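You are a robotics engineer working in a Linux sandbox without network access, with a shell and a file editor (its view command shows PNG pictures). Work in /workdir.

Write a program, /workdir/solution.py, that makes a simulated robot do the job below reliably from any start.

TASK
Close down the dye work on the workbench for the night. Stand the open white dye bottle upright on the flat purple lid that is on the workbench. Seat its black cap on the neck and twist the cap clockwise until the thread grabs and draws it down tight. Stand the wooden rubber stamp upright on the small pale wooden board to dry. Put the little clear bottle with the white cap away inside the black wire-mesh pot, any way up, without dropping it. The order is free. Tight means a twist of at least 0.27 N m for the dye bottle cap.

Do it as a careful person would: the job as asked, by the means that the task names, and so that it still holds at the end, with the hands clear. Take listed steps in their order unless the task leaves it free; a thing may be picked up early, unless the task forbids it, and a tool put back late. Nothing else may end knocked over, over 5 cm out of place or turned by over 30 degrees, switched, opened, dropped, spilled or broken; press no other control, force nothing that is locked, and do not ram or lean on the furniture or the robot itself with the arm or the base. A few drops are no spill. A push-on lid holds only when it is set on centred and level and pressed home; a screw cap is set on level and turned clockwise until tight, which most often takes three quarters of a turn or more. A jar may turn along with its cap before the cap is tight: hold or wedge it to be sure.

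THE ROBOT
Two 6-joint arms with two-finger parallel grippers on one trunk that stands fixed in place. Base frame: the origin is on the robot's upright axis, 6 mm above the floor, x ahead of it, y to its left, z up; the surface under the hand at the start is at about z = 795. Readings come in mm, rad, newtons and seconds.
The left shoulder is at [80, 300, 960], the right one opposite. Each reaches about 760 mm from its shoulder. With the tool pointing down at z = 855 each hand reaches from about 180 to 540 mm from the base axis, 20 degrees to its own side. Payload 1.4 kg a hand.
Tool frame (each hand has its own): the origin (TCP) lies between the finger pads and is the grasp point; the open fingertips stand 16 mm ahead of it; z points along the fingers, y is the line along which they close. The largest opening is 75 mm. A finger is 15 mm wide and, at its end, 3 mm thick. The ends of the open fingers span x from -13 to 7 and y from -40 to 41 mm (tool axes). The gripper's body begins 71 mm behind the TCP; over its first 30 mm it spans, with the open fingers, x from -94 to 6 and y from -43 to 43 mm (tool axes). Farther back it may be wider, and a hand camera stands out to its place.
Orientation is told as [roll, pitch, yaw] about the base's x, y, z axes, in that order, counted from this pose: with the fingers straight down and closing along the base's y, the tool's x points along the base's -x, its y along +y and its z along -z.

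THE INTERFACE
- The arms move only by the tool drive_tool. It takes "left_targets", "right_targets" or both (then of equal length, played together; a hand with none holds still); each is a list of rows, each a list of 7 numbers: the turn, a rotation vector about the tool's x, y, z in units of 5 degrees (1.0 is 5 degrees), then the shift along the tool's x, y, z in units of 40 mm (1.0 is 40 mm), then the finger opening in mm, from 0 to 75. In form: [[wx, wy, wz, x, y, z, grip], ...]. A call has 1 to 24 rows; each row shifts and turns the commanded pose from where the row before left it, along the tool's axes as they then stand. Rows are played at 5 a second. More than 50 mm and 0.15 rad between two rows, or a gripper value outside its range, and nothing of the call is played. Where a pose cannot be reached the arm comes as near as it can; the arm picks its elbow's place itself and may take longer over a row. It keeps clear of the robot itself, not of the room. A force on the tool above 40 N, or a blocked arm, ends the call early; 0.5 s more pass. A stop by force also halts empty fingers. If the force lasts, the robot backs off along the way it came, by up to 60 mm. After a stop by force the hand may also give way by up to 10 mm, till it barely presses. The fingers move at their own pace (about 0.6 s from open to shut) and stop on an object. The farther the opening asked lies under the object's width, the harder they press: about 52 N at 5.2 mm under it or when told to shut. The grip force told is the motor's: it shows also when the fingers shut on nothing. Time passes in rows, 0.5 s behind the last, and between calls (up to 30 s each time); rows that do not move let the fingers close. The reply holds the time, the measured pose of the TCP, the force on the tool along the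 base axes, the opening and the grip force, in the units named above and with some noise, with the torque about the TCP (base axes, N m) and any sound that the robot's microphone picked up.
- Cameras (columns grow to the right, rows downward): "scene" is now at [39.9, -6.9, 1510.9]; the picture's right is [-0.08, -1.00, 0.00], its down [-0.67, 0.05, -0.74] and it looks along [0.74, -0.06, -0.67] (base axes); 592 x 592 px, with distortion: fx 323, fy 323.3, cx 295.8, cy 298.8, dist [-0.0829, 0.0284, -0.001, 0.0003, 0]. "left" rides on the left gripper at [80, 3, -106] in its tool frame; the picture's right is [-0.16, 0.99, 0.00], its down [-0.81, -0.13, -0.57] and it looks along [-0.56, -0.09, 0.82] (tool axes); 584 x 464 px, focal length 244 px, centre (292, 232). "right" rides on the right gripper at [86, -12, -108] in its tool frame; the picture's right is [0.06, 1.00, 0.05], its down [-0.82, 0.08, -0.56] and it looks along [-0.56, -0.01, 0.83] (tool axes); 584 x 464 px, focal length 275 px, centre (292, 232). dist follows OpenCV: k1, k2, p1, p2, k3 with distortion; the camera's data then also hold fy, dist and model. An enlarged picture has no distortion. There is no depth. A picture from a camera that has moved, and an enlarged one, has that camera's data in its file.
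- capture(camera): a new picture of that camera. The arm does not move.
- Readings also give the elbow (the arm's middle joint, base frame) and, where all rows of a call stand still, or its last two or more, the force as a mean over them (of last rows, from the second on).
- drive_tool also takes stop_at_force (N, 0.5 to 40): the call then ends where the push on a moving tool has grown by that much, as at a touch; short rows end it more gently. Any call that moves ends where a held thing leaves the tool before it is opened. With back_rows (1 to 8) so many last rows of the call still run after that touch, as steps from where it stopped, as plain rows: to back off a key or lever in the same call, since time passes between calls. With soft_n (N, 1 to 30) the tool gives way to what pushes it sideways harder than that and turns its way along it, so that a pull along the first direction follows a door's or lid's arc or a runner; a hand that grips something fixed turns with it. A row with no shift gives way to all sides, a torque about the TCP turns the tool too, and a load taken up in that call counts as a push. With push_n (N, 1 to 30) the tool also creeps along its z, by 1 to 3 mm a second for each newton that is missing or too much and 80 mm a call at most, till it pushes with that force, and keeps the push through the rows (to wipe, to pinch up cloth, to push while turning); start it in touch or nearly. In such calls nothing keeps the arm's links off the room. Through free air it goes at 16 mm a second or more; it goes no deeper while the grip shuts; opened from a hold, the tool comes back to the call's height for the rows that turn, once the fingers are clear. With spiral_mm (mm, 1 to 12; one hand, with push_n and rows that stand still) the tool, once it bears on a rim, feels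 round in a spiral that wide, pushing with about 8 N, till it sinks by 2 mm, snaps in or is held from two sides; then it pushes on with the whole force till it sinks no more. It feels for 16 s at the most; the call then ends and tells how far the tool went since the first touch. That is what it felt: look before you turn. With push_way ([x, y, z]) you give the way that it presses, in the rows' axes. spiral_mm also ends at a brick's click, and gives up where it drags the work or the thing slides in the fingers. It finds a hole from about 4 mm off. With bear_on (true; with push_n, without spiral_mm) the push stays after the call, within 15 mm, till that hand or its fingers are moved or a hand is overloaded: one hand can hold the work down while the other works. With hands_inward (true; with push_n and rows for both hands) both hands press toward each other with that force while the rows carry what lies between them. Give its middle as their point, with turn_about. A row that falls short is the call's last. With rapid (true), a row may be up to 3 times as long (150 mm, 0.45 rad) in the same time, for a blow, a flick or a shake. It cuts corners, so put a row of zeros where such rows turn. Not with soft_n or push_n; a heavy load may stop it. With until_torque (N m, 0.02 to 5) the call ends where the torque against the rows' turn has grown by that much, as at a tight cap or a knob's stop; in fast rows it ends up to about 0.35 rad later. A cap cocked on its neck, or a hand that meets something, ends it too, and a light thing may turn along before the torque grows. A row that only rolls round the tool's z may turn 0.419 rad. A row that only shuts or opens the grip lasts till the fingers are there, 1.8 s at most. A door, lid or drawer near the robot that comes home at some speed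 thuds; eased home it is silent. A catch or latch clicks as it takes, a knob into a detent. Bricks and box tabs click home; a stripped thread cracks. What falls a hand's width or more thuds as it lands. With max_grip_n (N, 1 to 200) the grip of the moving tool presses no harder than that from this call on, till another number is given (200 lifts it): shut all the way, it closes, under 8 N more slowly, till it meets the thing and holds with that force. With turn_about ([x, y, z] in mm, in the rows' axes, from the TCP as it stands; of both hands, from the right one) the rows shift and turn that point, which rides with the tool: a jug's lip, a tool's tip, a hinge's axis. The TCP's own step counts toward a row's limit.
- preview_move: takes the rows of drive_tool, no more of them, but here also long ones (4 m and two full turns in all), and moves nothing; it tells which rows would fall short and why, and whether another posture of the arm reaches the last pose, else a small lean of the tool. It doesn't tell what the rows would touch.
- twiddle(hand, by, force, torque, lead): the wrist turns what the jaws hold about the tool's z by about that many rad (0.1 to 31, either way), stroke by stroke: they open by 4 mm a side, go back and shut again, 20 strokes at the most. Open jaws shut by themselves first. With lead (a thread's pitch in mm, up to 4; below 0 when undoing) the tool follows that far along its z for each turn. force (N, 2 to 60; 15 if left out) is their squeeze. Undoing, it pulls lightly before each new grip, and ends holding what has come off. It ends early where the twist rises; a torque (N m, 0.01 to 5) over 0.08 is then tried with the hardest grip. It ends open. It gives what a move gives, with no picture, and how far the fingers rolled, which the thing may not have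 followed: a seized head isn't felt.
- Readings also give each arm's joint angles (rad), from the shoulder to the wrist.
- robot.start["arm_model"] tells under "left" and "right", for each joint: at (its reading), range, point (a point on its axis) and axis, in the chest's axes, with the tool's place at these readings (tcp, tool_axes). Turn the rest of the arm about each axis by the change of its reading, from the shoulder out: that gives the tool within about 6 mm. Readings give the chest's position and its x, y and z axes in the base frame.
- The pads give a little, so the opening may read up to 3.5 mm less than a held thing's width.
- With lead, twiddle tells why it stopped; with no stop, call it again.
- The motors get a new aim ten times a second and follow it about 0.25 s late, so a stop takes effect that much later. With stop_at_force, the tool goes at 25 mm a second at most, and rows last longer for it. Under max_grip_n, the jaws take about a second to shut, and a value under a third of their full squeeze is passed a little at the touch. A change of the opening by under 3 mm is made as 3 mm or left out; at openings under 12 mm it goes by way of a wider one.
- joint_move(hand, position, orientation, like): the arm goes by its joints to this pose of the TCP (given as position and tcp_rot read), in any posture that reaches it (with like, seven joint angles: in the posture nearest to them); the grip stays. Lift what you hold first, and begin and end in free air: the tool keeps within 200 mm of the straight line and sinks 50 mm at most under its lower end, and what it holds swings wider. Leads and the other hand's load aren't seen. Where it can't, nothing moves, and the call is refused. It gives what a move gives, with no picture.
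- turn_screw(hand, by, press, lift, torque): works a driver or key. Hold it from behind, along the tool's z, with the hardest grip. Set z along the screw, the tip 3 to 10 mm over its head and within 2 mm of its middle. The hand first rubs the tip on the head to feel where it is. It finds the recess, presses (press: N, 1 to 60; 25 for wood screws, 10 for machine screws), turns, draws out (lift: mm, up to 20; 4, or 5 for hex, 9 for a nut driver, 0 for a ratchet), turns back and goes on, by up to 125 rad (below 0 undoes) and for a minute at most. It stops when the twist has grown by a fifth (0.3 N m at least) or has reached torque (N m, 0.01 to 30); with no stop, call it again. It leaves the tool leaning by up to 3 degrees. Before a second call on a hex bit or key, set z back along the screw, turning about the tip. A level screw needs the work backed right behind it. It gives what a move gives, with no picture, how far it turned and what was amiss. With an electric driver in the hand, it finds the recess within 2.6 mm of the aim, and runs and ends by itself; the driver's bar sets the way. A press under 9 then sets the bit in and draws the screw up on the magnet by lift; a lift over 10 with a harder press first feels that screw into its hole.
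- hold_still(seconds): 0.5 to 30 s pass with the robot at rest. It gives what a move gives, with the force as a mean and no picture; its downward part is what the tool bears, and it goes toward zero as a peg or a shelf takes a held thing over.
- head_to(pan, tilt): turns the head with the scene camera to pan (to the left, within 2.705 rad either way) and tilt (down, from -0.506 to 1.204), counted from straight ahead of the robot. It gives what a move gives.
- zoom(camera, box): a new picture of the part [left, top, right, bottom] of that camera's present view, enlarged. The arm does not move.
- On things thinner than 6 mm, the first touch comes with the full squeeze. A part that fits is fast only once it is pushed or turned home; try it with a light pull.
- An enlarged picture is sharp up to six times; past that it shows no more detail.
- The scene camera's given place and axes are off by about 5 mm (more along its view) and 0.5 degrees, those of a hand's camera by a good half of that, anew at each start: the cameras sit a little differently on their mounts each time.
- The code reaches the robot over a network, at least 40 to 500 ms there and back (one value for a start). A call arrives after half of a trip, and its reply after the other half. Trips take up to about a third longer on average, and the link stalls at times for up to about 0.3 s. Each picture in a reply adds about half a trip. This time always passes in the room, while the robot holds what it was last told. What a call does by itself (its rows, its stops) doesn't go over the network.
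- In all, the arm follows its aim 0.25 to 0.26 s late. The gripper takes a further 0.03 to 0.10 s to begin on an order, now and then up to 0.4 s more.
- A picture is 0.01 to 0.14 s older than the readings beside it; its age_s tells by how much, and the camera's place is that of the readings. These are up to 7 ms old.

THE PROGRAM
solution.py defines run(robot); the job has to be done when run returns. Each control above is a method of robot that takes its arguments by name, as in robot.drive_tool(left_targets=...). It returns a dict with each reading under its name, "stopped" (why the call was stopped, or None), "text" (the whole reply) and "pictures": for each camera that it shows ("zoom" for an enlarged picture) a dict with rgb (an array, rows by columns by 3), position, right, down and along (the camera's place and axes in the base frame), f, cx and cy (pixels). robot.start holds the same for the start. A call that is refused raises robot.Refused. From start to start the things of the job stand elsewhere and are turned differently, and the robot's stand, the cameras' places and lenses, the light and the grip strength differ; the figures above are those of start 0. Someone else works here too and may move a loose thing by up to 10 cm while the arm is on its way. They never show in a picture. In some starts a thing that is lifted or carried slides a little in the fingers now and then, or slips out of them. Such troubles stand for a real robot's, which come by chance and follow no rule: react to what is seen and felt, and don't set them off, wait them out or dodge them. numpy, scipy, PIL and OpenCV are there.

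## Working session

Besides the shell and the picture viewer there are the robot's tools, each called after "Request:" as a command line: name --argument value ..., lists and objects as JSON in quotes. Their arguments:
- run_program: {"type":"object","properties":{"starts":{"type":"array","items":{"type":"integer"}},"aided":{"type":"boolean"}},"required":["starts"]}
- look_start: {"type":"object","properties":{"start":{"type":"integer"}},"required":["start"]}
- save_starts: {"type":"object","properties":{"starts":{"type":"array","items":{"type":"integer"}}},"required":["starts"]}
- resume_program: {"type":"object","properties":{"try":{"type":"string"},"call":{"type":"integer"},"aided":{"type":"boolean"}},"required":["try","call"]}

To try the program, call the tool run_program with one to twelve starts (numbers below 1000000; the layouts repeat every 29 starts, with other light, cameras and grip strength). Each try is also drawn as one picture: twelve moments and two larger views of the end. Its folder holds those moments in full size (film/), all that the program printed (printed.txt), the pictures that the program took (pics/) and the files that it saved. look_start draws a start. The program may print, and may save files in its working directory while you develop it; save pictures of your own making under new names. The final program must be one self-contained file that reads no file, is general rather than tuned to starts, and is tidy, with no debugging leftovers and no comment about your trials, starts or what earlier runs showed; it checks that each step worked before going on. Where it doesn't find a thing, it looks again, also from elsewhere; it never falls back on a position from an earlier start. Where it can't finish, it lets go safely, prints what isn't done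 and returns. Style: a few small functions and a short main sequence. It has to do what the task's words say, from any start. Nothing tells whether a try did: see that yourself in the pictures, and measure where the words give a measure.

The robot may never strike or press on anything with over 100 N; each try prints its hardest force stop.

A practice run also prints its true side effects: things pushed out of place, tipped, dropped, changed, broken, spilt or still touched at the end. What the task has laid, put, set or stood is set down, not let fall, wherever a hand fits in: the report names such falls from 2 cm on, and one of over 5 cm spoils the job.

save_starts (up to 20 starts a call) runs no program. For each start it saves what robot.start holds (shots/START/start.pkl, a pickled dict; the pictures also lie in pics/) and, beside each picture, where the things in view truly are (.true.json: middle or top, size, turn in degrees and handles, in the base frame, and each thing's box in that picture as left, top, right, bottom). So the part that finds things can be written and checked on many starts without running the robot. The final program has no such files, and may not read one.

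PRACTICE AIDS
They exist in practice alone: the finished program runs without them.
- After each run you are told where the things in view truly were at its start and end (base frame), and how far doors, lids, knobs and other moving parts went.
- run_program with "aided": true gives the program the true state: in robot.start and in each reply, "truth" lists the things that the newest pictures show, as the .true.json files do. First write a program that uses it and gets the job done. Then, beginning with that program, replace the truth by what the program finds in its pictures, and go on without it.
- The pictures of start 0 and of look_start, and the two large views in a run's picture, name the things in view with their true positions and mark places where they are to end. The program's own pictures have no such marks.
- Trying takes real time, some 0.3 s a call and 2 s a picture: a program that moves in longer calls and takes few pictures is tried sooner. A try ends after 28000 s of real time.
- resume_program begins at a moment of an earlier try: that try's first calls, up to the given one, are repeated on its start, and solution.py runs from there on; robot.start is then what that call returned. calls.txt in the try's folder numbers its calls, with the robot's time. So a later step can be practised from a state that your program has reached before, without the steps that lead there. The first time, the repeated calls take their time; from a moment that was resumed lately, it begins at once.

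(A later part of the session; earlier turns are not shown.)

Request:
run_program --starts '[101,103,104,105,106,107,108,96]'

```text
start 101: the program ran to its end; ended at 462 s after 297 calls; force stops 0; side effects: none; picture: runs/024_start101/film.png
truly, at the start (base frame, mm): small bottle middle [626.0, -239.0, 875.0], turned 44.0 degrees; pen pot middle [341.0, -718.0, 849.0], turned -128.0 degrees; dye bottle middle [470.0, -597.0, 871.0], turned -160.0 degrees; roller box lid middle [490.0, -451.0, 810.0], turned 42.0 degrees; rubber stamp middle [739.0, -163.0, 839.0], turned -97.0 degrees; test board middle [670.0, -329.0, 805.0], turned -63.0 degrees; bottle cap middle [626.0, -239.0, 946.0], turned 44.0 degrees; 19 mm leather strap middle [624.0, -506.0, 801.0], its own corners [[527.0, -595.0, 801.0], [351.0, -852.0, 801.0], [925.0, -185.0, 801.0], [689.0, -408.0, 801.0]], 100% lying open; 19 mm leather strap middle [657.0, -515.0, 801.0], its own corners [[543.0, -622.0, 801.0], [383.0, -860.0, 801.0], [958.0, -193.0, 801.0], [943.0, -181.0, 801.0]], 100% lying open; 19 mm leather strap middle [689.0, -523.0, 801.0], its own corners [[558.0, -650.0, 801.0], [416.0, -867.0, 801.0], [989.0, -200.0, 801.0], [974.0, -188.0, 801.0]], 100% lying open; dye roller middle [645.0, 597.0, 821.0], turned to -0.0 degrees (shut 0.0, open 360.0); roller box middle [627.0, 612.0, 816.0], turned -42.0 degrees
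truly, at the end (base frame, mm): small bottle middle [344.0, -712.0, 879.0], turned -19.0 degrees; pen pot middle [341.0, -718.0, 849.0], turned -128.0 degrees; dye bottle middle [490.0, -451.0, 891.0], turned -152.0 degrees; roller box lid middle [490.0, -451.0, 810.0], turned 42.0 degrees; rubber stamp middle [669.0, -338.0, 848.0], turned -76.0 degrees; test board middle [670.0, -329.0, 805.0], turned -63.0 degrees; dye bottle cap middle [490.0, -451.0, 958.0], turned 113.0 degrees
truly, parts that move: dye roller turns from 0 (shut) to 360 (open) degrees: -0 at the start, -0 to -0 on the way, -0 at the end; peg jaw turns from 0 (shut) to 27 (open) degrees: -0 at the start, -0 to -0 on the way, -0 at the end; peg jaw turns from 0 (shut) to 27 (open) degrees: -0 at the start, -0 to -0 on the way, -0 at the end; peg jaw turns from 0 (shut) to 27 (open) degrees: -0 at the start, -0 to -0 on the way, -0 at the end; roller box flap turns from 0 (shut) to 115 (open) degrees: -0 at the start, -0 to -0 on the way, -0 at the end; desk fan vanes turns from 0 (shut) to 180 (open) degrees: 0 at the start, 0 to 0 on the way, 0 at the end

start 103: the program ran to its end; ended at 587 s after 381 calls; force stops 0; side effects: none; picture: runs/024_start103/film.png
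truly, at the start (base frame, mm): small bottle middle [738.0, 210.0, 875.0], turned 113.0 degrees; pen pot middle [553.0, -314.0, 850.0], turned 13.0 degrees; dye bottle middle [673.0, -314.0, 872.0], turned 0.0 degrees; roller box lid middle [652.0, -144.0, 811.0], turned 78.0 degrees; rubber stamp middle [562.0, 71.0, 840.0], turned -114.0 degrees; test board middle [655.0, 50.0, 805.0], turned 27.0 degrees; dye bottle cap middle [575.0, -236.0, 808.0], turned 13.0 degrees; bottle cap middle [738.0, 210.0, 946.0], turned 113.0 degrees
truly, at the end (base frame, mm): small bottle middle [562.0, -408.0, 879.0], turned 46.0 degrees; pen pot middle [565.0, -411.0, 850.0], turned 14.0 degrees; dye bottle middle [656.0, -148.0, 892.0], turned -17.0 degrees; roller box lid middle [652.0, -144.0, 811.0], turned 78.0 degrees; rubber stamp middle [655.0, 50.0, 849.0], turned -76.0 degrees; test board middle [655.0, 50.0, 805.0], turned 27.0 degrees; dye bottle cap middle [656.0, -148.0, 958.0], turned 134.0 degrees
truly, parts that move: roller box flap turns from 0 (shut) to 115 (open) degrees: -0 at the start, -0 to -0 on the way, -0 at the end; dye roller turns from 0 (shut) to 360 (open) degrees: -0 at the start, -0 to -0 on the way, -0 at the end; peg jaw turns from 0 (shut) to 27 (open) degrees: -0 at the start, -0 to -0 on the way, -0 at the end; peg jaw turns from 0 (shut) to 27 (open) degrees: -0 at the start, -0 to -0 on the way, -0 at the end; peg jaw turns from 0 (shut) to 27 (open) degrees: -0 at the start, -0 to -0 on the way, -0 at the end
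Setback: the right arm was stopped: out of reach

start 104: the program ran to its end; ended at 543 s after 331 calls; force stops 0; side effects: none; picture: runs/024_start104/film.png
truly, at the start (base frame, mm): small bottle middle [707.0, 283.0, 878.0], turned 22.0 degrees; pen pot middle [599.0, -291.0, 853.0], turned 89.0 degrees; dye bottle middle [718.0, -200.0, 875.0], turned -90.0 degrees; roller box lid middle [600.0, -11.0, 814.0], turned 135.0 degrees; rubber stamp middle [572.0, 236.0, 843.0], turned 30.0 degrees; test board middle [674.0, 173.0, 808.0], turned 86.0 degrees; dye bottle cap middle [609.0, -199.0, 811.0], turned -40.0 degrees; bottle cap middle [707.0, 283.0, 949.0], turned 22.0 degrees
truly, at the end (base frame, mm): small bottle middle [551.0, -352.0, 882.0], turned -38.0 degrees; pen pot middle [552.0, -353.0, 853.0], turned 91.0 degrees; dye bottle middle [602.0, -9.0, 894.0], turned -52.0 degrees; roller box lid middle [600.0, -11.0, 814.0], turned 135.0 degrees; rubber stamp middle [681.0, 174.0, 852.0], turned 8.0 degrees; test board middle [674.0, 173.0, 808.0], turned 86.0 degrees; dye bottle cap middle [602.0, -9.0, 961.0], turned 126.0 degrees; bottle cap middle [551.0, -352.0, 953.0], turned -38.0 degrees
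truly, parts that move: roller box flap turns from 0 (shut) to 115 (open) degrees: -0 at the start, -0 to -0 on the way, -0 at the end; dye roller turns from 0 (shut) to 360 (open) degrees: -0 at the start, -0 to -0 on the way, -0 at the end; peg jaw turns from 0 (shut) to 27 (open) degrees: -0 at the start, -0 to -0 on the way, -0 at the end

start 105: the program ran to its end; ended at 717 s after 492 calls; force stops 0; side effects: none; picture: runs/024_start105/film.png
truly, at the start (base frame, mm): small bottle middle [682.0, 279.0, 878.0], turned -166.0 degrees; pen pot middle [633.0, -323.0, 853.0], turned 69.0 degrees; dye bottle middle [657.0, -203.0, 875.0], turned -69.0 degrees; roller box lid middle [618.0, 16.0, 814.0], turned -85.0 degrees; rubber stamp middle [540.0, 278.0, 843.0], turned 27.0 degrees; test board middle [583.0, 172.0, 808.0], turned 144.0 degrees; dye bottle cap middle [550.0, -109.0, 811.0], turned 22.0 degrees; bottle cap middle [682.0, 279.0, 949.0], turned -166.0 degrees
truly, at the end (base frame, mm): small bottle middle [636.0, -324.0, 882.0], turned 130.0 degrees; pen pot middle [633.0, -323.0, 853.0], turned 69.0 degrees; dye bottle middle [621.0, 14.0, 895.0], turned -27.0 degrees; roller box lid middle [618.0, 16.0, 814.0], turned -85.0 degrees; rubber stamp middle [586.0, 172.0, 852.0], turned 48.0 degrees; test board middle [583.0, 172.0, 808.0], turned 144.0 degrees; dye bottle cap middle [621.0, 14.0, 962.0], turned 179.0 degrees
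truly, parts that move: roller box flap turns from 0 (shut) to 115 (open) degrees: -0 at the start, -0 to -0 on the way, -0 at the end; dye roller turns from 0 (shut) to 360 (open) degrees: -0 at the start, -0 to -0 on the way, -0 at the end; peg jaw turns from 0 (shut) to 27 (open) degrees: -0 at the start, -0 to -0 on the way, -0 at the end; desk fan vanes turns from 0 (shut) to 180 (open) degrees: 0 at the start, 0 to 0 on the way, 0 at the end
Setback: the cap does not go onto the neck

start 106: the program ran to its end; ended at 1019 s after 604 calls; force stops 0; side effects: none; picture: runs/024_start106/film.png
truly, at the start (base frame, mm): small bottle middle [689.0, -306.0, 880.0], turned -79.0 degrees; pen pot middle [101.0, -702.0, 855.0], turned 108.0 degrees; dye bottle middle [247.0, -723.0, 877.0], turned -110.0 degrees; roller box lid middle [410.0, -567.0, 816.0], turned -63.0 degrees; rubber stamp middle [604.0, -352.0, 845.0], turned -95.0 degrees; test board middle [556.0, -504.0, 810.0], turned -42.0 degrees; bottle cap middle [689.0, -306.0, 951.0], turned -79.0 degrees; 19 mm leather strap middle [507.0, -622.0, 807.0], its own corners [[397.0, -693.0, 807.0], [181.0, -917.0, 807.0], [857.0, -355.0, 807.0], [587.0, -536.0, 807.0]], 100% lying open; 19 mm leather strap middle [538.0, -636.0, 807.0], its own corners [[408.0, -723.0, 807.0], [211.0, -931.0, 807.0], [888.0, -368.0, 807.0], [876.0, -354.0, 807.0]], 100% lying open; dye bottle cap middle [265.0, -644.0, 813.0], turned -68.0 degrees; 19 mm leather strap middle [569.0, -650.0, 807.0], its own corners [[419.0, -753.0, 807.0], [242.0, -944.0, 807.0], [918.0, -380.0, 807.0], [905.0, -366.0, 807.0]], 100% lying open; 19 mm leather strap middle [676.0, 554.0, 707.0], its own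 corners [[579.0, 684.0, 494.0], [565.0, 671.0, 494.0], [769.0, 434.0, 491.0], [783.0, 446.0, 492.0]], 45% lying open; sanding block middle [705.0, 619.0, 834.0], turned -45.0 degrees; sandpaper piece middle [758.0, 557.0, 811.0], its own corners [[715.0, 578.0, 806.0], [748.0, 511.0, 806.0], [800.0, 536.0, 806.0], [768.0, 603.0, 806.0]], 100% lying open
truly, at the end (base frame, mm): small bottle middle [100.0, -719.0, 884.0], turned -141.0 degrees; pen pot middle [101.0, -707.0, 855.0], turned 109.0 degrees; dye bottle middle [407.0, -570.0, 897.0], turned -66.0 degrees; roller box lid middle [410.0, -567.0, 816.0], turned -63.0 degrees; rubber stamp middle [556.0, -501.0, 854.0], turned -130.0 degrees; test board middle [556.0, -504.0, 810.0], turned -42.0 degrees
truly, parts that move: dye roller turns from 0 (shut) to 360 (open) degrees: -0 at the start, -0 to -0 on the way, -0 at the end; roller box flap turns from 0 (shut) to 115 (open) degrees: -0 at the start, -0 to -0 on the way, -0 at the end; peg jaw turns from 0 (shut) to 27 (open) degrees: -0 at the start, -0 to -0 on the way, -0 at the end; peg jaw turns from 0 (shut) to 27 (open) degrees: -0 at the start, -0 to -0 on the way, -0 at the end; peg jaw turns from 0 (shut) to 27 (open) degrees: -0 at the start, -0 to -0 on the way, -0 at the end; peg jaw turns from 0 (shut) to 27 (open) degrees: -0 at the start, -0 to -0 on the way, -0 at the end; desk fan vanes turns from 0 (shut) to 180 (open) degrees: 0 at the start, 0 to 0 on the way, 0 at the end
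Setback: the dye is no longer where it was
Setback: the dye is no longer where it was
Setback: the clear does not come to rest at the right height
Setback: the dye is no longer where it was

start 107: the program ran to its end; ended at 522 s after 312 calls; force stops 0; side effects: raw strap on the floor; raw strap on the floor; raw strap on the floor; raw strap on the floor; raw strap on the floor; raw strap on the floor; picture: runs/024_start107/film.png
truly, at the start (base frame, mm): small bottle middle [702.0, 241.0, 867.0], turned 0.0 degrees; pen pot middle [586.0, -481.0, 842.0], turned 6.0 degrees; dye bottle middle [653.0, -162.0, 864.0], turned -42.0 degrees; roller box lid middle [571.0, -17.0, 803.0], turned -14.0 degrees; rubber stamp middle [568.0, 157.0, 832.0], turned -135.0 degrees; test board middle [671.0, 119.0, 797.0], turned -20.0 degrees; dye bottle cap middle [575.0, -131.0, 800.0], turned -63.0 degrees; bottle cap middle [702.0, 241.0, 938.0], turned 0.0 degrees
truly, at the end (base frame, mm): small bottle middle [587.0, -483.0, 871.0], turned -73.0 degrees; pen pot middle [586.0, -481.0, 842.0], turned 6.0 degrees; dye bottle middle [570.0, -15.0, 884.0], turned -27.0 degrees; roller box lid middle [571.0, -17.0, 803.0], turned -14.0 degrees; rubber stamp middle [667.0, 112.0, 841.0], turned -112.0 degrees; test board middle [671.0, 119.0, 797.0], turned -20.0 degrees; dye bottle cap middle [570.0, -15.0, 950.0], turned 29.0 degrees
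truly, parts that move: dye roller turns from 0 (shut) to 360 (open) degrees: -0 at the start, -0 to -0 on the way, -0 at the end; roller box flap turns from 0 (shut) to 115 (open) degrees: -0 at the start, -0 to -0 on the way, -0 at the end; peg jaw turns from 0 (shut) to 27 (open) degrees: -0 at the start, -0 to -0 on the way, -0 at the end; desk fan vanes turns from 0 (shut) to 180 (open) degrees: 0 at the start, 0 to 0 on the way, 0 at the end; desk fan speed dial turns from 0 (shut) to 120 (open) degrees: 0 at the start, 0 to 0 on the way, 0 at the end

start 108: the program ran to its end; ended at 472 s after 312 calls; force stops 0; side effects: none; picture: runs/024_start108/film.png
truly, at the start (base frame, mm): small bottle middle [644.0, 262.0, 881.0], turned 13.0 degrees; pen pot middle [545.0, -397.0, 856.0], turned 25.0 degrees; dye bottle middle [654.0, -205.0, 878.0], turned -72.0 degrees; roller box lid middle [550.0, -47.0, 817.0], turned -79.0 degrees; rubber stamp middle [511.0, 204.0, 846.0], turned 160.0 degrees; test board middle [661.0, 65.0, 811.0], turned -92.0 degrees; dye bottle cap middle [534.0, -192.0, 814.0], turned 43.0 degrees; bottle cap middle [644.0, 262.0, 952.0], turned 13.0 degrees; 19 mm leather strap middle [737.0, -60.0, 808.0], its own corners [[711.0, -188.0, 808.0], [717.0, -499.0, 808.0], [796.0, 377.0, 808.0], [733.0, 58.0, 808.0]], 100% lying open; leather offcut middle [726.0, -581.0, 808.0], its own corners [[753.0, -604.0, 808.0], [761.0, -587.0, 808.0], [698.0, -557.0, 808.0], [690.0, -574.0, 808.0]], 100% lying open
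truly, at the end (base frame, mm): small bottle middle [543.0, -394.0, 885.0], turned -48.0 degrees; pen pot middle [545.0, -397.0, 856.0], turned 25.0 degrees; dye bottle middle [554.0, -44.0, 898.0], turned -53.0 degrees; roller box lid middle [550.0, -47.0, 817.0], turned -79.0 degrees; rubber stamp middle [661.0, 60.0, 855.0], turned 174.0 degrees; test board middle [661.0, 65.0, 811.0], turned -92.0 degrees; dye bottle cap middle [554.0, -44.0, 964.0], turned -119.0 degrees; bottle cap middle [543.0, -394.0, 956.0], turned -48.0 degrees
truly, parts that move: roller box flap turns from 0 (shut) to 115 (open) degrees: -0 at the start, -0 to -0 on the way, -0 at the end; dye roller turns from 0 (shut) to 360 (open) degrees: -0 at the start, -0 to -0 on the way, -0 at the end; peg jaw turns from 0 (shut) to 27 (open) degrees: -0 at the start, -0 to -0 on the way, -0 at the end; peg jaw turns from 0 (shut) to 27 (open) degrees: -0 at the start, -0 to -0 on the way, -0 at the end; peg jaw turns from 0 (shut) to 27 (open) degrees: -0 at the start, -0 to -0 on the way, -0 at the end

start 96: the program ran to its end; ended at 533 s after 320 calls; force stops 0; side effects: none; picture: runs/024_start96/film.png
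truly, at the start (base frame, mm): small bottle middle [675.0, 311.0, 883.0], turned -102.0 degrees; pen pot middle [540.0, -257.0, 858.0], turned -128.0 degrees; dye bottle middle [718.0, -259.0, 880.0], turned 12.0 degrees; roller box lid middle [659.0, 30.0, 819.0], turned -81.0 degrees; rubber stamp middle [542.0, 248.0, 848.0], turned -43.0 degrees; test board middle [684.0, 196.0, 813.0], turned 48.0 degrees; bottle cap middle [675.0, 311.0, 954.0], turned -102.0 degrees; dye bottle cap middle [673.0, -147.0, 816.0], turned 61.0 degrees; 19 mm leather strap middle [771.0, 77.0, 810.0], its own corners [[759.0, -53.0, 810.0], [801.0, -362.0, 810.0], [778.0, 518.0, 810.0], [753.0, 194.0, 810.0]], 100% lying open
truly, at the end (base frame, mm): small bottle middle [537.0, -258.0, 887.0], turned -161.0 degrees; pen pot middle [540.0, -257.0, 858.0], turned -128.0 degrees; dye bottle middle [662.0, 30.0, 900.0], turned 22.0 degrees; roller box lid middle [658.0, 31.0, 819.0], turned -81.0 degrees; rubber stamp middle [687.0, 196.0, 857.0], turned -40.0 degrees; test board middle [684.0, 196.0, 813.0], turned 48.0 degrees; bottle cap middle [537.0, -258.0, 958.0], turned -161.0 degrees; dye bottle cap middle [662.0, 30.0, 966.0], turned 173.0 degrees
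truly, parts that move: dye roller turns from 0 (shut) to 360 (open) degrees: -0 at the start, -0 to -0 on the way, -0 at the end; roller box flap turns from 0 (shut) to 115 (open) degrees: -0 at the start, -0 to -0 on the way, -0 at the end; desk fan speed dial turns from 0 (shut) to 120 (open) degrees: 0 at the start, 0 to 0 on the way, 0 at the end; desk fan vanes turns from 0 (shut) to 180 (open) degrees: 0 at the start, 0 to 0 on the way, 0 at the end; peg jaw turns from 0 (shut) to 27 (open) degrees: -0 at the start, -0 to -0 on the way, -0 at the end
```

```bash
cd /workdir/dev; ls; wc -l p*.py job.py; cat p1_geometry.py p2_shapes.py p3_view.py
```

```text
build.py
cache.pkl
data.py
dbg.py
devlog.py
ed.py
exp1.py
exp2.py
exp3.py
exp4.py
exp5.py
exp6.py
job.py
kept.py
kin.py
lg
lib0.py
mkcache.py
mont.py
p1_geometry.py
p2_shapes.py
p3_view.py
p4_survey.py
p5_hand.py
p6_bench.py
p7_plan.py
p8_steps.py
sim.py
simrep.py
t1.py
t10.py
t11.py
t12.py
t13.py
t14.py
t15.py
t16.py
t17.py
t18.py
t19.py
t2.py
t20.py
t21.py
t3.py
t4.py
t5.py
t6.py
t7.py
t8.py
t9.py
   54 p1_geometry.py
   76 p2_shapes.py
   89 p3_view.py
   78 p4_survey.py
  204 p5_hand.py
  113 p6_bench.py
  135 p7_plan.py
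  260 p8_steps.py
   64 job.py
 1073 total
from collections import Counter, namedtuple
from contextlib import suppress
from copy import copy

import cv2
import numpy as np
from scipy.spatial.transform import Rotation

rad = np.radians
UP = np.array([0.0, 0.0, 1.0])


# ------------------------------------------------------------------ geometry
# Poses are 4 x 4 matrices, lengths are mm and angles rad.

def pose(place=(0, 0, 0), turn=(0, 0, 0)):
    """The pose at a place, turned by a rotation vector."""
    result = np.eye(4)
    result[:3, :3] = Rotation.from_rotvec(turn).as_matrix()
    result[:3, 3] = place
    return result


def moved(by, points):
    return np.asarray(points, float) @ by[:3, :3].T + by[:3, 3]


def about(point, turn):
    """The motion that turns about a point."""
    return pose(point, turn) @ pose(-np.asarray(point, float))


def turn_of(motion):
    return Rotation.from_matrix(motion[:3, :3]).as_rotvec()


def unit(vectors):
    return vectors / (np.linalg.norm(vectors, axis=-1, keepdims=True) + 1e-9)


def heading(angle):
    return np.stack([np.cos(angle), np.sin(angle), np.zeros_like(angle)], -1)


def bearing(vector):
    return np.arctan2(vector[1], vector[0])


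def grid(*spans):
    return np.stack(np.meshgrid(*spans, indexing="ij"), -1).reshape(-1, len(spans))


inv = np.linalg.inv
norm = np.linalg.norm
from p1_geometry import *  #dev


# -------------------------------------------------------------------- shapes

class Solid:
    """A profile of (height, radius) points swept round a point or a rectangle.

    lines: the heights at which a crease or a printed line runs round it.
    """

    def __init__(self, profile, half_sides=(0, 0), lines=(), step=3):
        levels = [np.array(profile[:1], float)]
        for a, b in zip(profile, profile[1:]):
            levels.append(np.linspace(a, b, int(abs(b[0] - a[0]) / step) + 2)[1:])
        height, radius = np.vstack(levels).T
        spine, self.outward = self.section(half_sides, radius.max())
        self.points = spine + radius[:, None, None] * self.outward + height[:, None, None] * UP
        self.middles = (self.points[1:] + self.points[:-1]) / 2
        self.normals = unit(np.diff(height)[:, None, None] * self.outward - np.diff(radius)[:, None, None] * UP)
        self.lined = np.isin(height[1:-1], lines)[:, None]

    @staticmethod
    def section(half_sides, radius):
        corners = np.array([[1, 1, 0], [-1, 1, 0], [-1, -1, 0], [1, -1, 0], [1, 1, 0]]) * [*half_sides, 0]
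        spine, angles = [], []
        for k in range(4):
            arc = np.linspace(k, k + 1, int(radius * 0.6) + 1, endpoint=False)
            side = np.linspace(corners[k], corners[k + 1], int(norm(corners[k + 1] - corners[k]) / 4))
            spine += [corners[k]] * len(arc) + list(side)
            angles += list(arc) + [k + 1] * len(side)
        return np.array(spine), heading(np.array(angles) * np.pi / 2)

    def edges(self, eye):
        """Points of the outline and the lines that the eye sees, and the directions across them."""
        facing = np.sum(self.normals * (eye - self.middles), -1)
        front = facing > 0
        ring = (front[1:] != front[:-1]) | (self.lined & front[1:])
        rims = self.points[1:-1]
        across_rims = np.cross(np.cross(UP, self.outward), eye - rims)
        flank = front != np.roll(front, 1, 1)
        share = (np.abs(facing) / (np.abs(facing - np.roll(facing, 1, 1)) + 1e-9))[..., None]
        flanks, across_flanks = (a + share * (np.roll(a, 1, 1) - a) for a in (self.middles, self.normals))
        return np.vstack([rims[ring], flanks[flank]]), np.vstack([across_rims[ring], across_flanks[flank]])


Kind = namedtuple("Kind", "solids height radius half_sides", defaults=[(0, 0)])
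NECK = [(102, 28), (109, 26.8), (116, 24.5), (122, 19), (126.5, 13.2), (142, 13.2), (142, 0)]
KINDS = {
    "dye": Kind([Solid([(0, 0), (0, 23.5), (1.4, 26.7), (4.6, 28.1), (25, 28.1), (78, 28.1), (91, 28.1), *NECK],
                       lines=(25, 78, 91, 126.5, 142))], 142, 28),
    "neck": Kind([Solid(NECK, lines=(126.5, 142), step=0.7)], 142, 28),
    "clear": Kind([Solid([(0, 0), (0, 16), (2, 21.5), (7, 23), (25, 23), (48, 21.6), (65, 21.6), (85, 23.3),
                          (112, 23.3), (120, 21.6), (126, 16.5), (131, 11.7), (139.5, 11.7), (139.5, 14.2),
                          (152, 14.2), (152, 0)], lines=(152,))], 152, 24),
    "cap": Kind([Solid([(0, 0), (0, 16.4), (13.8, 16.4), (14.6, 16), (15, 15.2), (15, 0)], lines=(14.6,))], 15, 17),
    "pot": Kind([Solid([(0, 0), (0, 39), (8.5, 39.6), (8.5, 0)]), Solid([(30, 39.5), (80, 39.5)]),
                 Solid([(92.5, 38), (92.5, 40.3), (98, 40.3), (98, 38), (92.5, 38), (92.5, 40.3)])], 98, 41),
    "stamp": Kind([Solid([(5, 0), (5, 3), (15.5, 3), (15.5, 0)], (27.9, 12.3)),
                   Solid([(22, 8.5), (34, 7), (45, 10.3), (55, 14.7), (62, 15.8), (68, 14.8), (73, 11.4), (76.5, 7),
                          (78, 0)])], 78, 4, (28, 12)),
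    "lid": Kind([Solid([(0, 0), (0, 6), (8, 6), (19, 3), (19, 0)], (52.8, 43), lines=(19,))], 20, 6, (53, 43)),
    "board": Kind([Solid([(0, 0), (0, 1), (8.8, 1), (8.8, 0)], (28.9, 53.9), lines=(8.8,))], 9, 1, (29, 54)),
}


def outline(name, at, eye):
    """The edge points of a thing at a pose, and the directions across them."""
    parts = [solid.edges(moved(inv(at), eye)) for solid in KINDS[name].solids]
    points, across = (np.vstack(part) for part in zip(*parts))
    return moved(at, points), across @ at[:3, :3].T


def skin(name, at):
    """Points all over a thing at a pose."""
    return moved(at, np.vstack([solid.points.reshape(-1, 3) for solid in KINDS[name].solids]))
from p2_shapes import *  #dev


# ------------------------------------------------------------------ pictures

class View:
    """A picture with its camera, to which shapes are fitted."""

    def __init__(self, picture):
        self.rgb = picture["rgb"]
        self.eye = np.array(picture["position"], float)
        self.axes = np.array([picture["right"], picture["down"], picture["along"]], float)
        self.focal = picture["f"]
        self.centre = np.array([picture["cx"], picture["cy"]]) - 0.5
        self.shade = np.log(cv2.GaussianBlur(self.rgb.astype(np.float32), (0, 0), 0.8) + 25)
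        slope_u, slope_v = (cv2.Scharr(self.shade, -1, *order, scale=1 / 32) for order in ((1, 0), (0, 1)))
        self.slopes = np.dstack([np.sum(slope_u ** 2 - slope_v ** 2, -1), np.sum(2 * slope_u * slope_v, -1),
                                 np.sum(slope_u ** 2 + slope_v ** 2, -1)])
        self.open = np.ones(self.rgb.shape[:2], np.float32)

    def reduced(self, times):
        """The same view with fewer pixels."""
        rgb, mask = (cv2.resize(a, None, fx=1 / times, fy=1 / times, interpolation=cv2.INTER_AREA) for a in (self.rgb, self.open))
        cx, cy = (self.centre + 0.5) / times
        view = View(dict(zip(("right", "down", "along"), self.axes), position=self.eye, rgb=rgb, f=self.focal / times, cx=cx, cy=cy))
        view.open = cv2.erode(mask, np.ones((5, 5)))
        return view

    def pixels(self, points):
        seen = (np.asarray(points, float) - self.eye) @ self.axes.T
        return self.centre + self.focal * seen[..., :2] / np.maximum(seen[..., 2:], 1.0)

    def hide(self, points):
        """Leaves the part of the picture that these points span out of all fits."""
        hull = cv2.convexHull(np.clip(self.pixels(points), -5000, 5000).astype(np.int32))
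        cv2.polylines(cv2.fillConvexPoly(self.open, hull, 0), [hull], True, 0, 6)

    def on_level(self, pixels, height):
        """Where the rays through the pixels meet a level plane."""
        rays = (np.asarray(pixels) - self.centre) / self.focal @ self.axes[:2] + self.axes[2]
        return self.eye + rays * (height - self.eye[2]) / rays[..., 2:]

    @staticmethod
    def sample(image, pixels):
        return cv2.remap(image, np.clip(pixels, -9, 9999).astype(np.float32), None, cv2.INTER_LINEAR)

    def edge_strength(self, pixels, across):
        """How steeply the picture changes at the pixels, as far as it does so in the given directions."""
        double_cos, double_sin, power = np.moveaxis(self.sample(self.slopes, pixels), -1, 0)
        u, v = across[..., 0], across[..., 1]
        agreement = ((u * u - v * v) * double_cos + 2 * u * v * double_sin) / (power + 1e-9)
        return np.sqrt(power) * np.maximum(agreement, 0) ** 4 * self.sample(self.open, pixels)

    def outlines(self, things):
        points, across = (np.vstack(part) for part in zip(*(outline(*thing, self.eye) for thing in things.items())))
        return points, unit(across @ self.axes[:2].T)

    def match(self, things, shifts):
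        """For each shift of the things, the share of their outline that lies on edges."""
        points, across = self.outlines(things)
        pixels = self.pixels(points + shifts[:, None])
        strength = self.edge_strength(pixels, across)
        seen = self.sample(self.open, pixels).sum(1)
        return np.sum(strength / (strength + 0.03), 1) / np.maximum(seen, 0.5 * len(points))

    def fit(self, things, pivot, play, reaches=(4, 4, 3, 3, 2, 2, 1.5, 1.5, 1.2, 1.2)):
        """The motion that lays the things' outlines on the picture's edges.

        play: how far it is expected to turn about the pivot and to shift, along the base axes.
        """
        state = np.zeros(6)
        for reach in reaches:
            motion = pose(state[3:]) @ about(pivot, state[:3])
            points, across = self.outlines({name: motion @ at for name, at in things.items()})
            pixels = self.pixels(points)
            steps = np.arange(-3 * reach, 3 * reach + 0.1, 0.5)
            strength = self.edge_strength(pixels[:, None] + steps[:, None] * across[:, None], across[:, None])
            left, middle, right = strength[:, :-2], strength[:, 1:-1], strength[:, 2:]
            peaks = steps[1:-1] + 0.25 * (right - left) / np.maximum(2 * middle - left - right, 1e-9)
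            odds = (middle > left) * (middle >= right) * middle ** 2 / (middle ** 2 + 0.04 ** 2)
            odds = odds * np.exp(-0.5 * (steps[1:-1] / reach) ** 2)
            miss = np.sum(odds * peaks, 1) / (odds.sum(1) + 1e-9)
            weight = odds.sum(1) / (odds.sum(1) + 0.3) / (2 * reach) ** 2
            nudges = [np.cross(axis, points - pivot - state[3:]) for axis in np.eye(3)] + list(np.eye(3))
            effect = np.stack([np.sum((self.pixels(points + 1e-3 * n) - pixels) * across, 1) for n in nudges], 1)
            effect *= 1e3 * play
            wanted = miss + effect @ (state / play)
            state = play * np.linalg.solve(effect.T * weight @ effect + np.eye(6), effect.T @ (weight * wanted))
        return pose(state[3:]) @ about(pivot, state[:3])
```

```bash
cd /workdir/dev; cat p4_survey.py p5_hand.py
```

```text
from p3_view import *  #dev


# -------------------------------------------------------------------- survey

def disc(radius, height, rim=False):
    ring = heading(np.arange(24) * np.pi / 12) * radius
    return (ring if rim else np.vstack([ring, ring[::2] * 0.6, ring[::6] * 0.2])) + height * UP


# Each thing's colour, the points that show it from above, and the turn after which it looks the same.
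BADGES = {"dye": ("white", disc(18, 108), 0), "clear": ("white", disc(11, 151), 0), "cap": ("dark", disc(13, 10), 0),
          "pot": ("dark", disc(39, 95, rim=True), 0), "stamp": ("orange", disc(12, 60), np.pi),
          "lid": ("purple", disc(40, 19), np.pi), "board": ("pale", disc(25, 9), np.pi)}
STANDING = np.array([1e-4, 1e-4, 0.1, 12, 12, 12])
STILL = np.zeros((1, 3))


def top_view(tiles, level):
    """Joins pictures of the head camera into one that looks straight down, 1 px a mm at that level."""
    eye, ahead = tiles[0].eye, heading(bearing(tiles[0].axes[2]))
    camera = dict(position=eye, right=np.cross(ahead, UP), down=-ahead, along=-UP, f=eye[2] - level, cx=750, cy=1150)
    rgb, filled = np.zeros((860, 1500, 3)), np.zeros((860, 1500), bool)
    points = View(dict(camera, rgb=rgb[:9, :9])).on_level(np.indices(filled.shape)[::-1].transpose(1, 2, 0), level)
    for tile in tiles:
        pixels = tile.pixels(points)
        part, inside = tile.sample(tile.rgb, pixels), tile.sample(tile.open, pixels) > 0.999
        shared = inside & filled
        rgb[inside] = part[inside] * (rgb[shared].sum(0) + 1) / (part[shared].sum(0) + 1)
        filled |= inside
    view = View(dict(camera, rgb=rgb))
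    view.open = cv2.erode(filled.astype(np.float32), np.ones((7, 7)))
    return view


def colours(view):
    """Masks of the colours in a top view, judged against the bench's wood."""
    shade = view.shade[view.open > 0]
    warmth = shade[:, 0] - shade[:, 2]
    low, high = np.percentile(warmth, [50, 90])
    red, green, blue = np.moveaxis(view.shade - np.median(shade[(warmth > low) & (warmth < high)], 0), -1, 0)
    light, cool, tint = (red + green + blue) / 3, blue - red, green - (red + blue) / 2
    masks = {"white": (light > 0.15) & (cool > 0.08), "dark": (light < -0.3) & (cool > 0.05), "purple": tint < -0.25,
             "orange": (light > -0.3) & (cool < -0.13), "pale": (light > 0.1) & (cool < 0.12) & (tint > -0.1),
             "wood": (light > -0.5) & (light < 0.2) & (np.abs(cool - 0.02) < 0.2) & (np.abs(tint) < 0.1)}
    return {name: mask * view.open for name, mask in masks.items()}


def best_fit(view, name, places, yaws, tries=4):
    """The best match and pose of an upright thing near one of the places."""
    cells = np.unique(np.floor(places[:, :2] / 50), axis=0, return_inverse=True)[1].ravel()
    starts = []
    for cell in np.unique(cells):
        group = places[cells == cell]
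        middle = group.mean(0)
        scores = np.array([view.match({name: pose(middle, yaw * UP)}, group - middle) for yaw in yaws])
        turn, place = np.unravel_index(scores.argmax(), scores.shape)
        starts.append((scores.max(), pose(group[place], yaws[turn] * UP)))
    starts.sort(key=lambda start: -start[0])
    fits = [view.fit({name: at}, at[:3, 3], STANDING) @ at for _, at in starts[:tries]]
    return max([(view.match({name: at}, STILL)[0], at) for at in fits] + [(0, None)], key=lambda fit: fit[0])


def search(view, masks, name, places):
    """The best match and pose of a thing among the places that show its colour."""
    colour, badge, period = BADGES[name]
    for points, share in ((badge[:24:6], 0.45), (badge, 0.7)):
        shown = [view.sample(masks[colour], view.pixels(part[:, None] + points)).mean(1)
                 for part in np.array_split(places, len(places) // 20000 + 1) if len(part)]
        places = places[np.concatenate(shown + [[]]) > share]
    return best_fit(view, name, places, np.arange(0, period + 0.01, rad(6))) if len(places) else (0, None)


def wood_rim(wood):
    """The corners of the bench's top in the picture, in clockwise order."""
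    wood = cv2.morphologyEx(wood.astype(np.uint8), cv2.MORPH_OPEN, np.ones((15, 15)))
    top = max(cv2.findContours(wood, cv2.RETR_EXTERNAL, cv2.CHAIN_APPROX_SIMPLE)[0], key=cv2.contourArea)
    return cv2.approxPolyDP(cv2.convexHull(top), 8, True)[:, 0]
from p4_survey import *  #dev


# --------------------------------------------------------------------- hands
# A stance is [x, y, z, yaw, lean]: the fingers close level, head along yaw and lean out from straight down.

FINGERS_DOWN = np.diag([-1.0, 1.0, -1.0, 1.0])
OPEN = 75.0


class Setback(Exception):
    """A step did not go as it should."""


def stance(place, yaw=0.0, lean=0.0):
    return np.array([*place, yaw, lean], float)


def raised(stances, by):
    return stances + np.multiply.outer(by, stance(UP))


def backed(stances, by):
    """The stances drawn back along the fingers."""
    yaw, lean = stances[..., 3], stances[..., 4:]
    return np.concatenate([stances[..., :3] - by * (np.sin(lean) * heading(yaw) - np.cos(lean) * UP), stances[..., 3:]], -1)


def poses_of(stances):
    stances = np.atleast_2d(stances)
    poses = np.tile(np.eye(4), (len(stances), 1, 1))
    poses[:, :3, :3] = Rotation.from_euler("ZY", stances[:, 3:] * [1, -1]).as_matrix()
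    poses[:, :3, 3] = stances[:, :3]
    return poses @ FINGERS_DOWN


def finger(opening, side):
    """Points on the edges of a finger, in the tool's axes."""
    tip = np.array([[6, 0, 16], [6, 3, 16], [-9, 0, 16], [-9, 3, 16]])
    root = np.array([[6, 0, -64], [6, 26, -64], [-85, 0, -64], [-85, 26, -64]])
    return (np.linspace(tip, root, 5).reshape(-1, 3) + [0, opening / 2, 0]) * [1, side, 1]


PALM = grid(np.linspace(-94, 6, 5), np.linspace(-44, 44, 5), [-62, -97])
WRIST = np.vstack([grid([-15, -44], [-29, 0, 29], [-125, -155]), grid([0, -44], [-45, 0, 45], [-200, -240, -280])])


class Hand:
    """An arm with its gripper and camera. twist and shift take its read pose to its true one."""

    def __init__(self, robot, side):
        self.robot, self.side, self.reply = robot, side, robot.start
        axis, shoulder = np.array(robot.start["arm_model"][side]["point"][:2]) + robot.start["chest position"]
        self.base = np.array([*axis[:2], shoulder[2]])
        self.read = self.aim = self.reading()
        self.twist, self.shift = np.eye(4), np.zeros(3)
        self.grip, self.load, self.taken_at = OPEN, {}, None
        self.mount = inv(self.read) @ self.camera_pose(robot.start["pictures"][side])
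        self.focal = robot.start["pictures"][side]["f"]
        inward = -np.sign(self.base[1]) * rad(50)
        self.rest = stance(self.base + 270 * heading(inward) + 5 * UP, inward, rad(72))

    def told(self, what):
        return np.array(self.reply[f"{self.side}_{what}"])

    def reading(self):
        return pose(self.told("position"), Rotation.from_euler("xyz", self.told("tcp_rot")).as_rotvec()) @ FINGERS_DOWN

    @staticmethod
    def camera_pose(picture):
        return np.vstack([np.column_stack([picture[k] for k in ("right", "down", "along", "position")]), [0, 0, 0, 1]])

    @property
    def at(self):
        return pose(self.shift) @ self.read @ self.twist

    @property
    def now(self):
        ahead = np.cross(self.at[:3, 1], UP)
        return stance(self.at[:3, 3], bearing(ahead), np.arctan2(self.at[:3, 2] @ ahead, -self.at[2, 2]))

    @property
    def lead(self):
        return self.aim[:3, 3] - self.read[:3, 3]

    def correct(self, seen):
        """Takes note that the hand's camera saw the world displaced by that motion."""
        true = inv(seen) @ self.at
        self.twist = pose(turn=turn_of(inv(self.read) @ true))
        self.shift = true[:3, 3] - self.read[:3, 3]

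    def view(self, close_to=None):
        """A new picture of the hand's camera, with the gripper masked out: whole, or enlarged round a point."""
        if close_to is None:
            picture = self.robot.capture(camera=self.side)["pictures"][self.side]
        else:
            seen = moved(inv(self.at @ self.mount), close_to)
            middle = np.clip(self.focal * seen[:2] / seen[2], [-190, -150], [190, 150]) + [292, 232]
            box = (np.tile(middle, 2) + [-97, -77, 97, 77]).astype(int).tolist()
            picture = self.robot.zoom(camera=self.side, box=box)["pictures"]["zoom"]
        read = self.camera_pose(picture) @ inv(self.mount)
        self.read = pose(read[:3, 3], turn_of(read))
        view = View(dict(picture, **dict(zip(("right", "down", "along", "position"), (self.at @ self.mount)[:3].T))))
        for part in (*self.fingers(), PALM):
            view.hide(moved(self.at, part))
        return view

    def fingers(self):
        return [finger(self.told("opening"), side) for side in (1, -1)]

    def body(self):
        """Points on the rest of the hand, its camera and its load, in the tool's axes."""
        camera = moved(self.mount, grid([-12, 12], [-12, 12], [-30, -5]))
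        stalk = np.linspace(camera.mean(0), camera.mean(0) * [0, 0, 1], 5)
        return np.vstack([PALM, WRIST, camera, stalk, *(skin(*held)[::23] for held in self.load.items())])

    def bulk(self):
        """Sets of points that span the forearm, the hand and its load."""
        wrist = moved(self.at, np.vstack([PALM, WRIST[WRIST[:, 2] > -210]]))
        forearm = np.vstack([end + grid(*[[-30, 30]] * 3) for end in (self.told("elbow"), moved(self.at, [-44, 0, -170]))])
        fingers = moved(self.at, np.vstack(self.fingers()))
        return [forearm, wrist, fingers, *(skin(name, self.at @ at) for name, at in self.load.items())]

    def joint_room(self, stances):
        """For each stance, roughly how many mm the arm has to spare before a joint's limit."""
        x, _, z, tcp = np.moveaxis((poses_of(stances) @ inv(self.twist))[:, :3], -1, 0)
        wrist = tcp - self.shift - 44 * x - 166 * z - self.base
        out = unit(wrist * [1, 1, 0])
        across = np.cross(UP, out)
        pitch = np.arctan2(z[:, 2], np.sum(z * out, 1))
        far, high = np.sum(wrist * out, 1) - 20 - 74 * np.cos(pitch), wrist[:, 2] - 74 * np.sin(pitch)
        span = np.hypot(far, high)
        forearm = np.arctan2(high, far) - np.arccos(np.clip((252 ** 2 + span ** 2 - 264 ** 2) / (504 * span), -1, 1))
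        roll = np.arccos(np.clip(np.sum(unit(np.cross(across, z)) * x, 1), -1, 1))
        angles = [1.53 - np.abs(forearm - pitch - 0.24), 1.4 - np.abs(np.arcsin(np.sum(z * across, 1))), 2.05 - roll]
        return np.min([516 - span, span - 60, *(200 * angle for angle in angles)], 0)

    def path(self, corners, pace=1.0):
        """Stances a row apart through the corners, on arcs round the arm's base."""
        polar = np.array([[np.hypot(*(s[:2] - self.base[:2])), bearing(s[:3] - self.base), *s[2:]] for s in corners])
        legs = []
        for a, b in zip(polar, polar[1:]):
            rows = max(norm((b - a)[:3] * [1, max(a[0], b[0]), 1]) / 36, norm((b - a)[3:]) / 0.11) / pace
            legs.append(np.linspace(a, b, int(rows) + 2)[1:])
        polar = np.vstack(legs)
        return np.column_stack([self.base[:2] + polar[:, :1] * heading(polar[:, 1])[:, :2], polar[:, 2:]])

    def play(self, aims, **options):
        """Commands the read poses one after the other. Returns why the arm stopped short, if it did."""
        for first in range(0, len(aims), 24):
            rows, lead = [], inv(self.read) @ self.aim
            for aim in aims[first:first + 24]:
                step, self.aim = inv(self.aim) @ aim, aim
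                rows.append([*(turn_of(step) / rad(5)).tolist(), *(step[:3, 3] / 40).tolist(), float(self.grip)])
            try:
                self.reply = self.robot.drive_tool(**{f"{self.side}_targets": rows}, **options)
            except self.robot.Refused as refusal:
                self.aim = self.read @ lead
                raise Setback(refusal) from refusal
            self.read = self.reading()
            if self.reply["stopped"]:
                self.aim = self.read
                return self.reply["stopped"]
            if "out of reach" in self.reply["text"]:
                self.aim = self.read @ lead
                return "out of reach" if norm((aims[-1] - self.aim)[:3, 3]) > 15 else None
        return None

    def move(self, *corners, pace=1.0, **options):
        """Goes through the stances, with the command as far ahead as load and friction hold it now."""
        lead = inv(self.twist) @ inv(self.read) @ self.aim
        stances = np.vstack([self.now, self.path([self.now, *corners], pace), corners[-1]])
        return self.play(pose(-self.shift) @ poses_of(stances) @ lead, **options)

    def go(self, *corners, pace=1.0, within=np.inf):
        """Goes through the stances and makes up for the joints' lag till it is within so many mm of the last."""
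        for _ in range(8):
            stopped = self.move(*corners, pace=pace)
            if stopped:
                raise Setback(f"the {self.side} arm was stopped: {stopped}")
            corners = corners[-1:]
            miss = inv(self.at) @ poses_of(corners)[0]
            log('   miss', self.at[:3, :3] @ miss[:3, 3], np.degrees(turn_of(miss)), 'lead', self.lead)  #dev
            if norm([*miss[:3, 3], *60 * turn_of(miss)]) < within or norm(self.lead) > (60 if self.load else 16):
                break

    def go_home(self):
        """Goes to the resting stance by the joints, in the posture that the arm had at first."""
        aim = poses_of(self.rest)[0]
        with suppress(self.robot.Refused):
            self.reply = self.robot.joint_move(hand=self.side, position=self.rest[:3].tolist(),
                                               orientation=[0.0, -float(self.rest[4]), float(self.rest[3])],
                                               like=list(self.robot.start[f"{self.side}_joint angles"]))
            self.read, self.aim = self.reading(), aim

    def relax(self):
        """Takes the command back to where the hand is, so that it presses on nothing."""
        lead = inv(self.read) @ self.aim
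        shares = np.linspace(1, 0, int(max(norm(lead[:3, 3]) / 10, norm(turn_of(lead)) / 0.05)) + 2)[1:]
        self.play([self.read @ pose(lead[:3, 3] * share, turn_of(lead) * share) for share in shares])

    def jaws(self, opening, force=200):
        self.grip = opening
        self.play([self.aim] * 4, max_grip_n=force)
```

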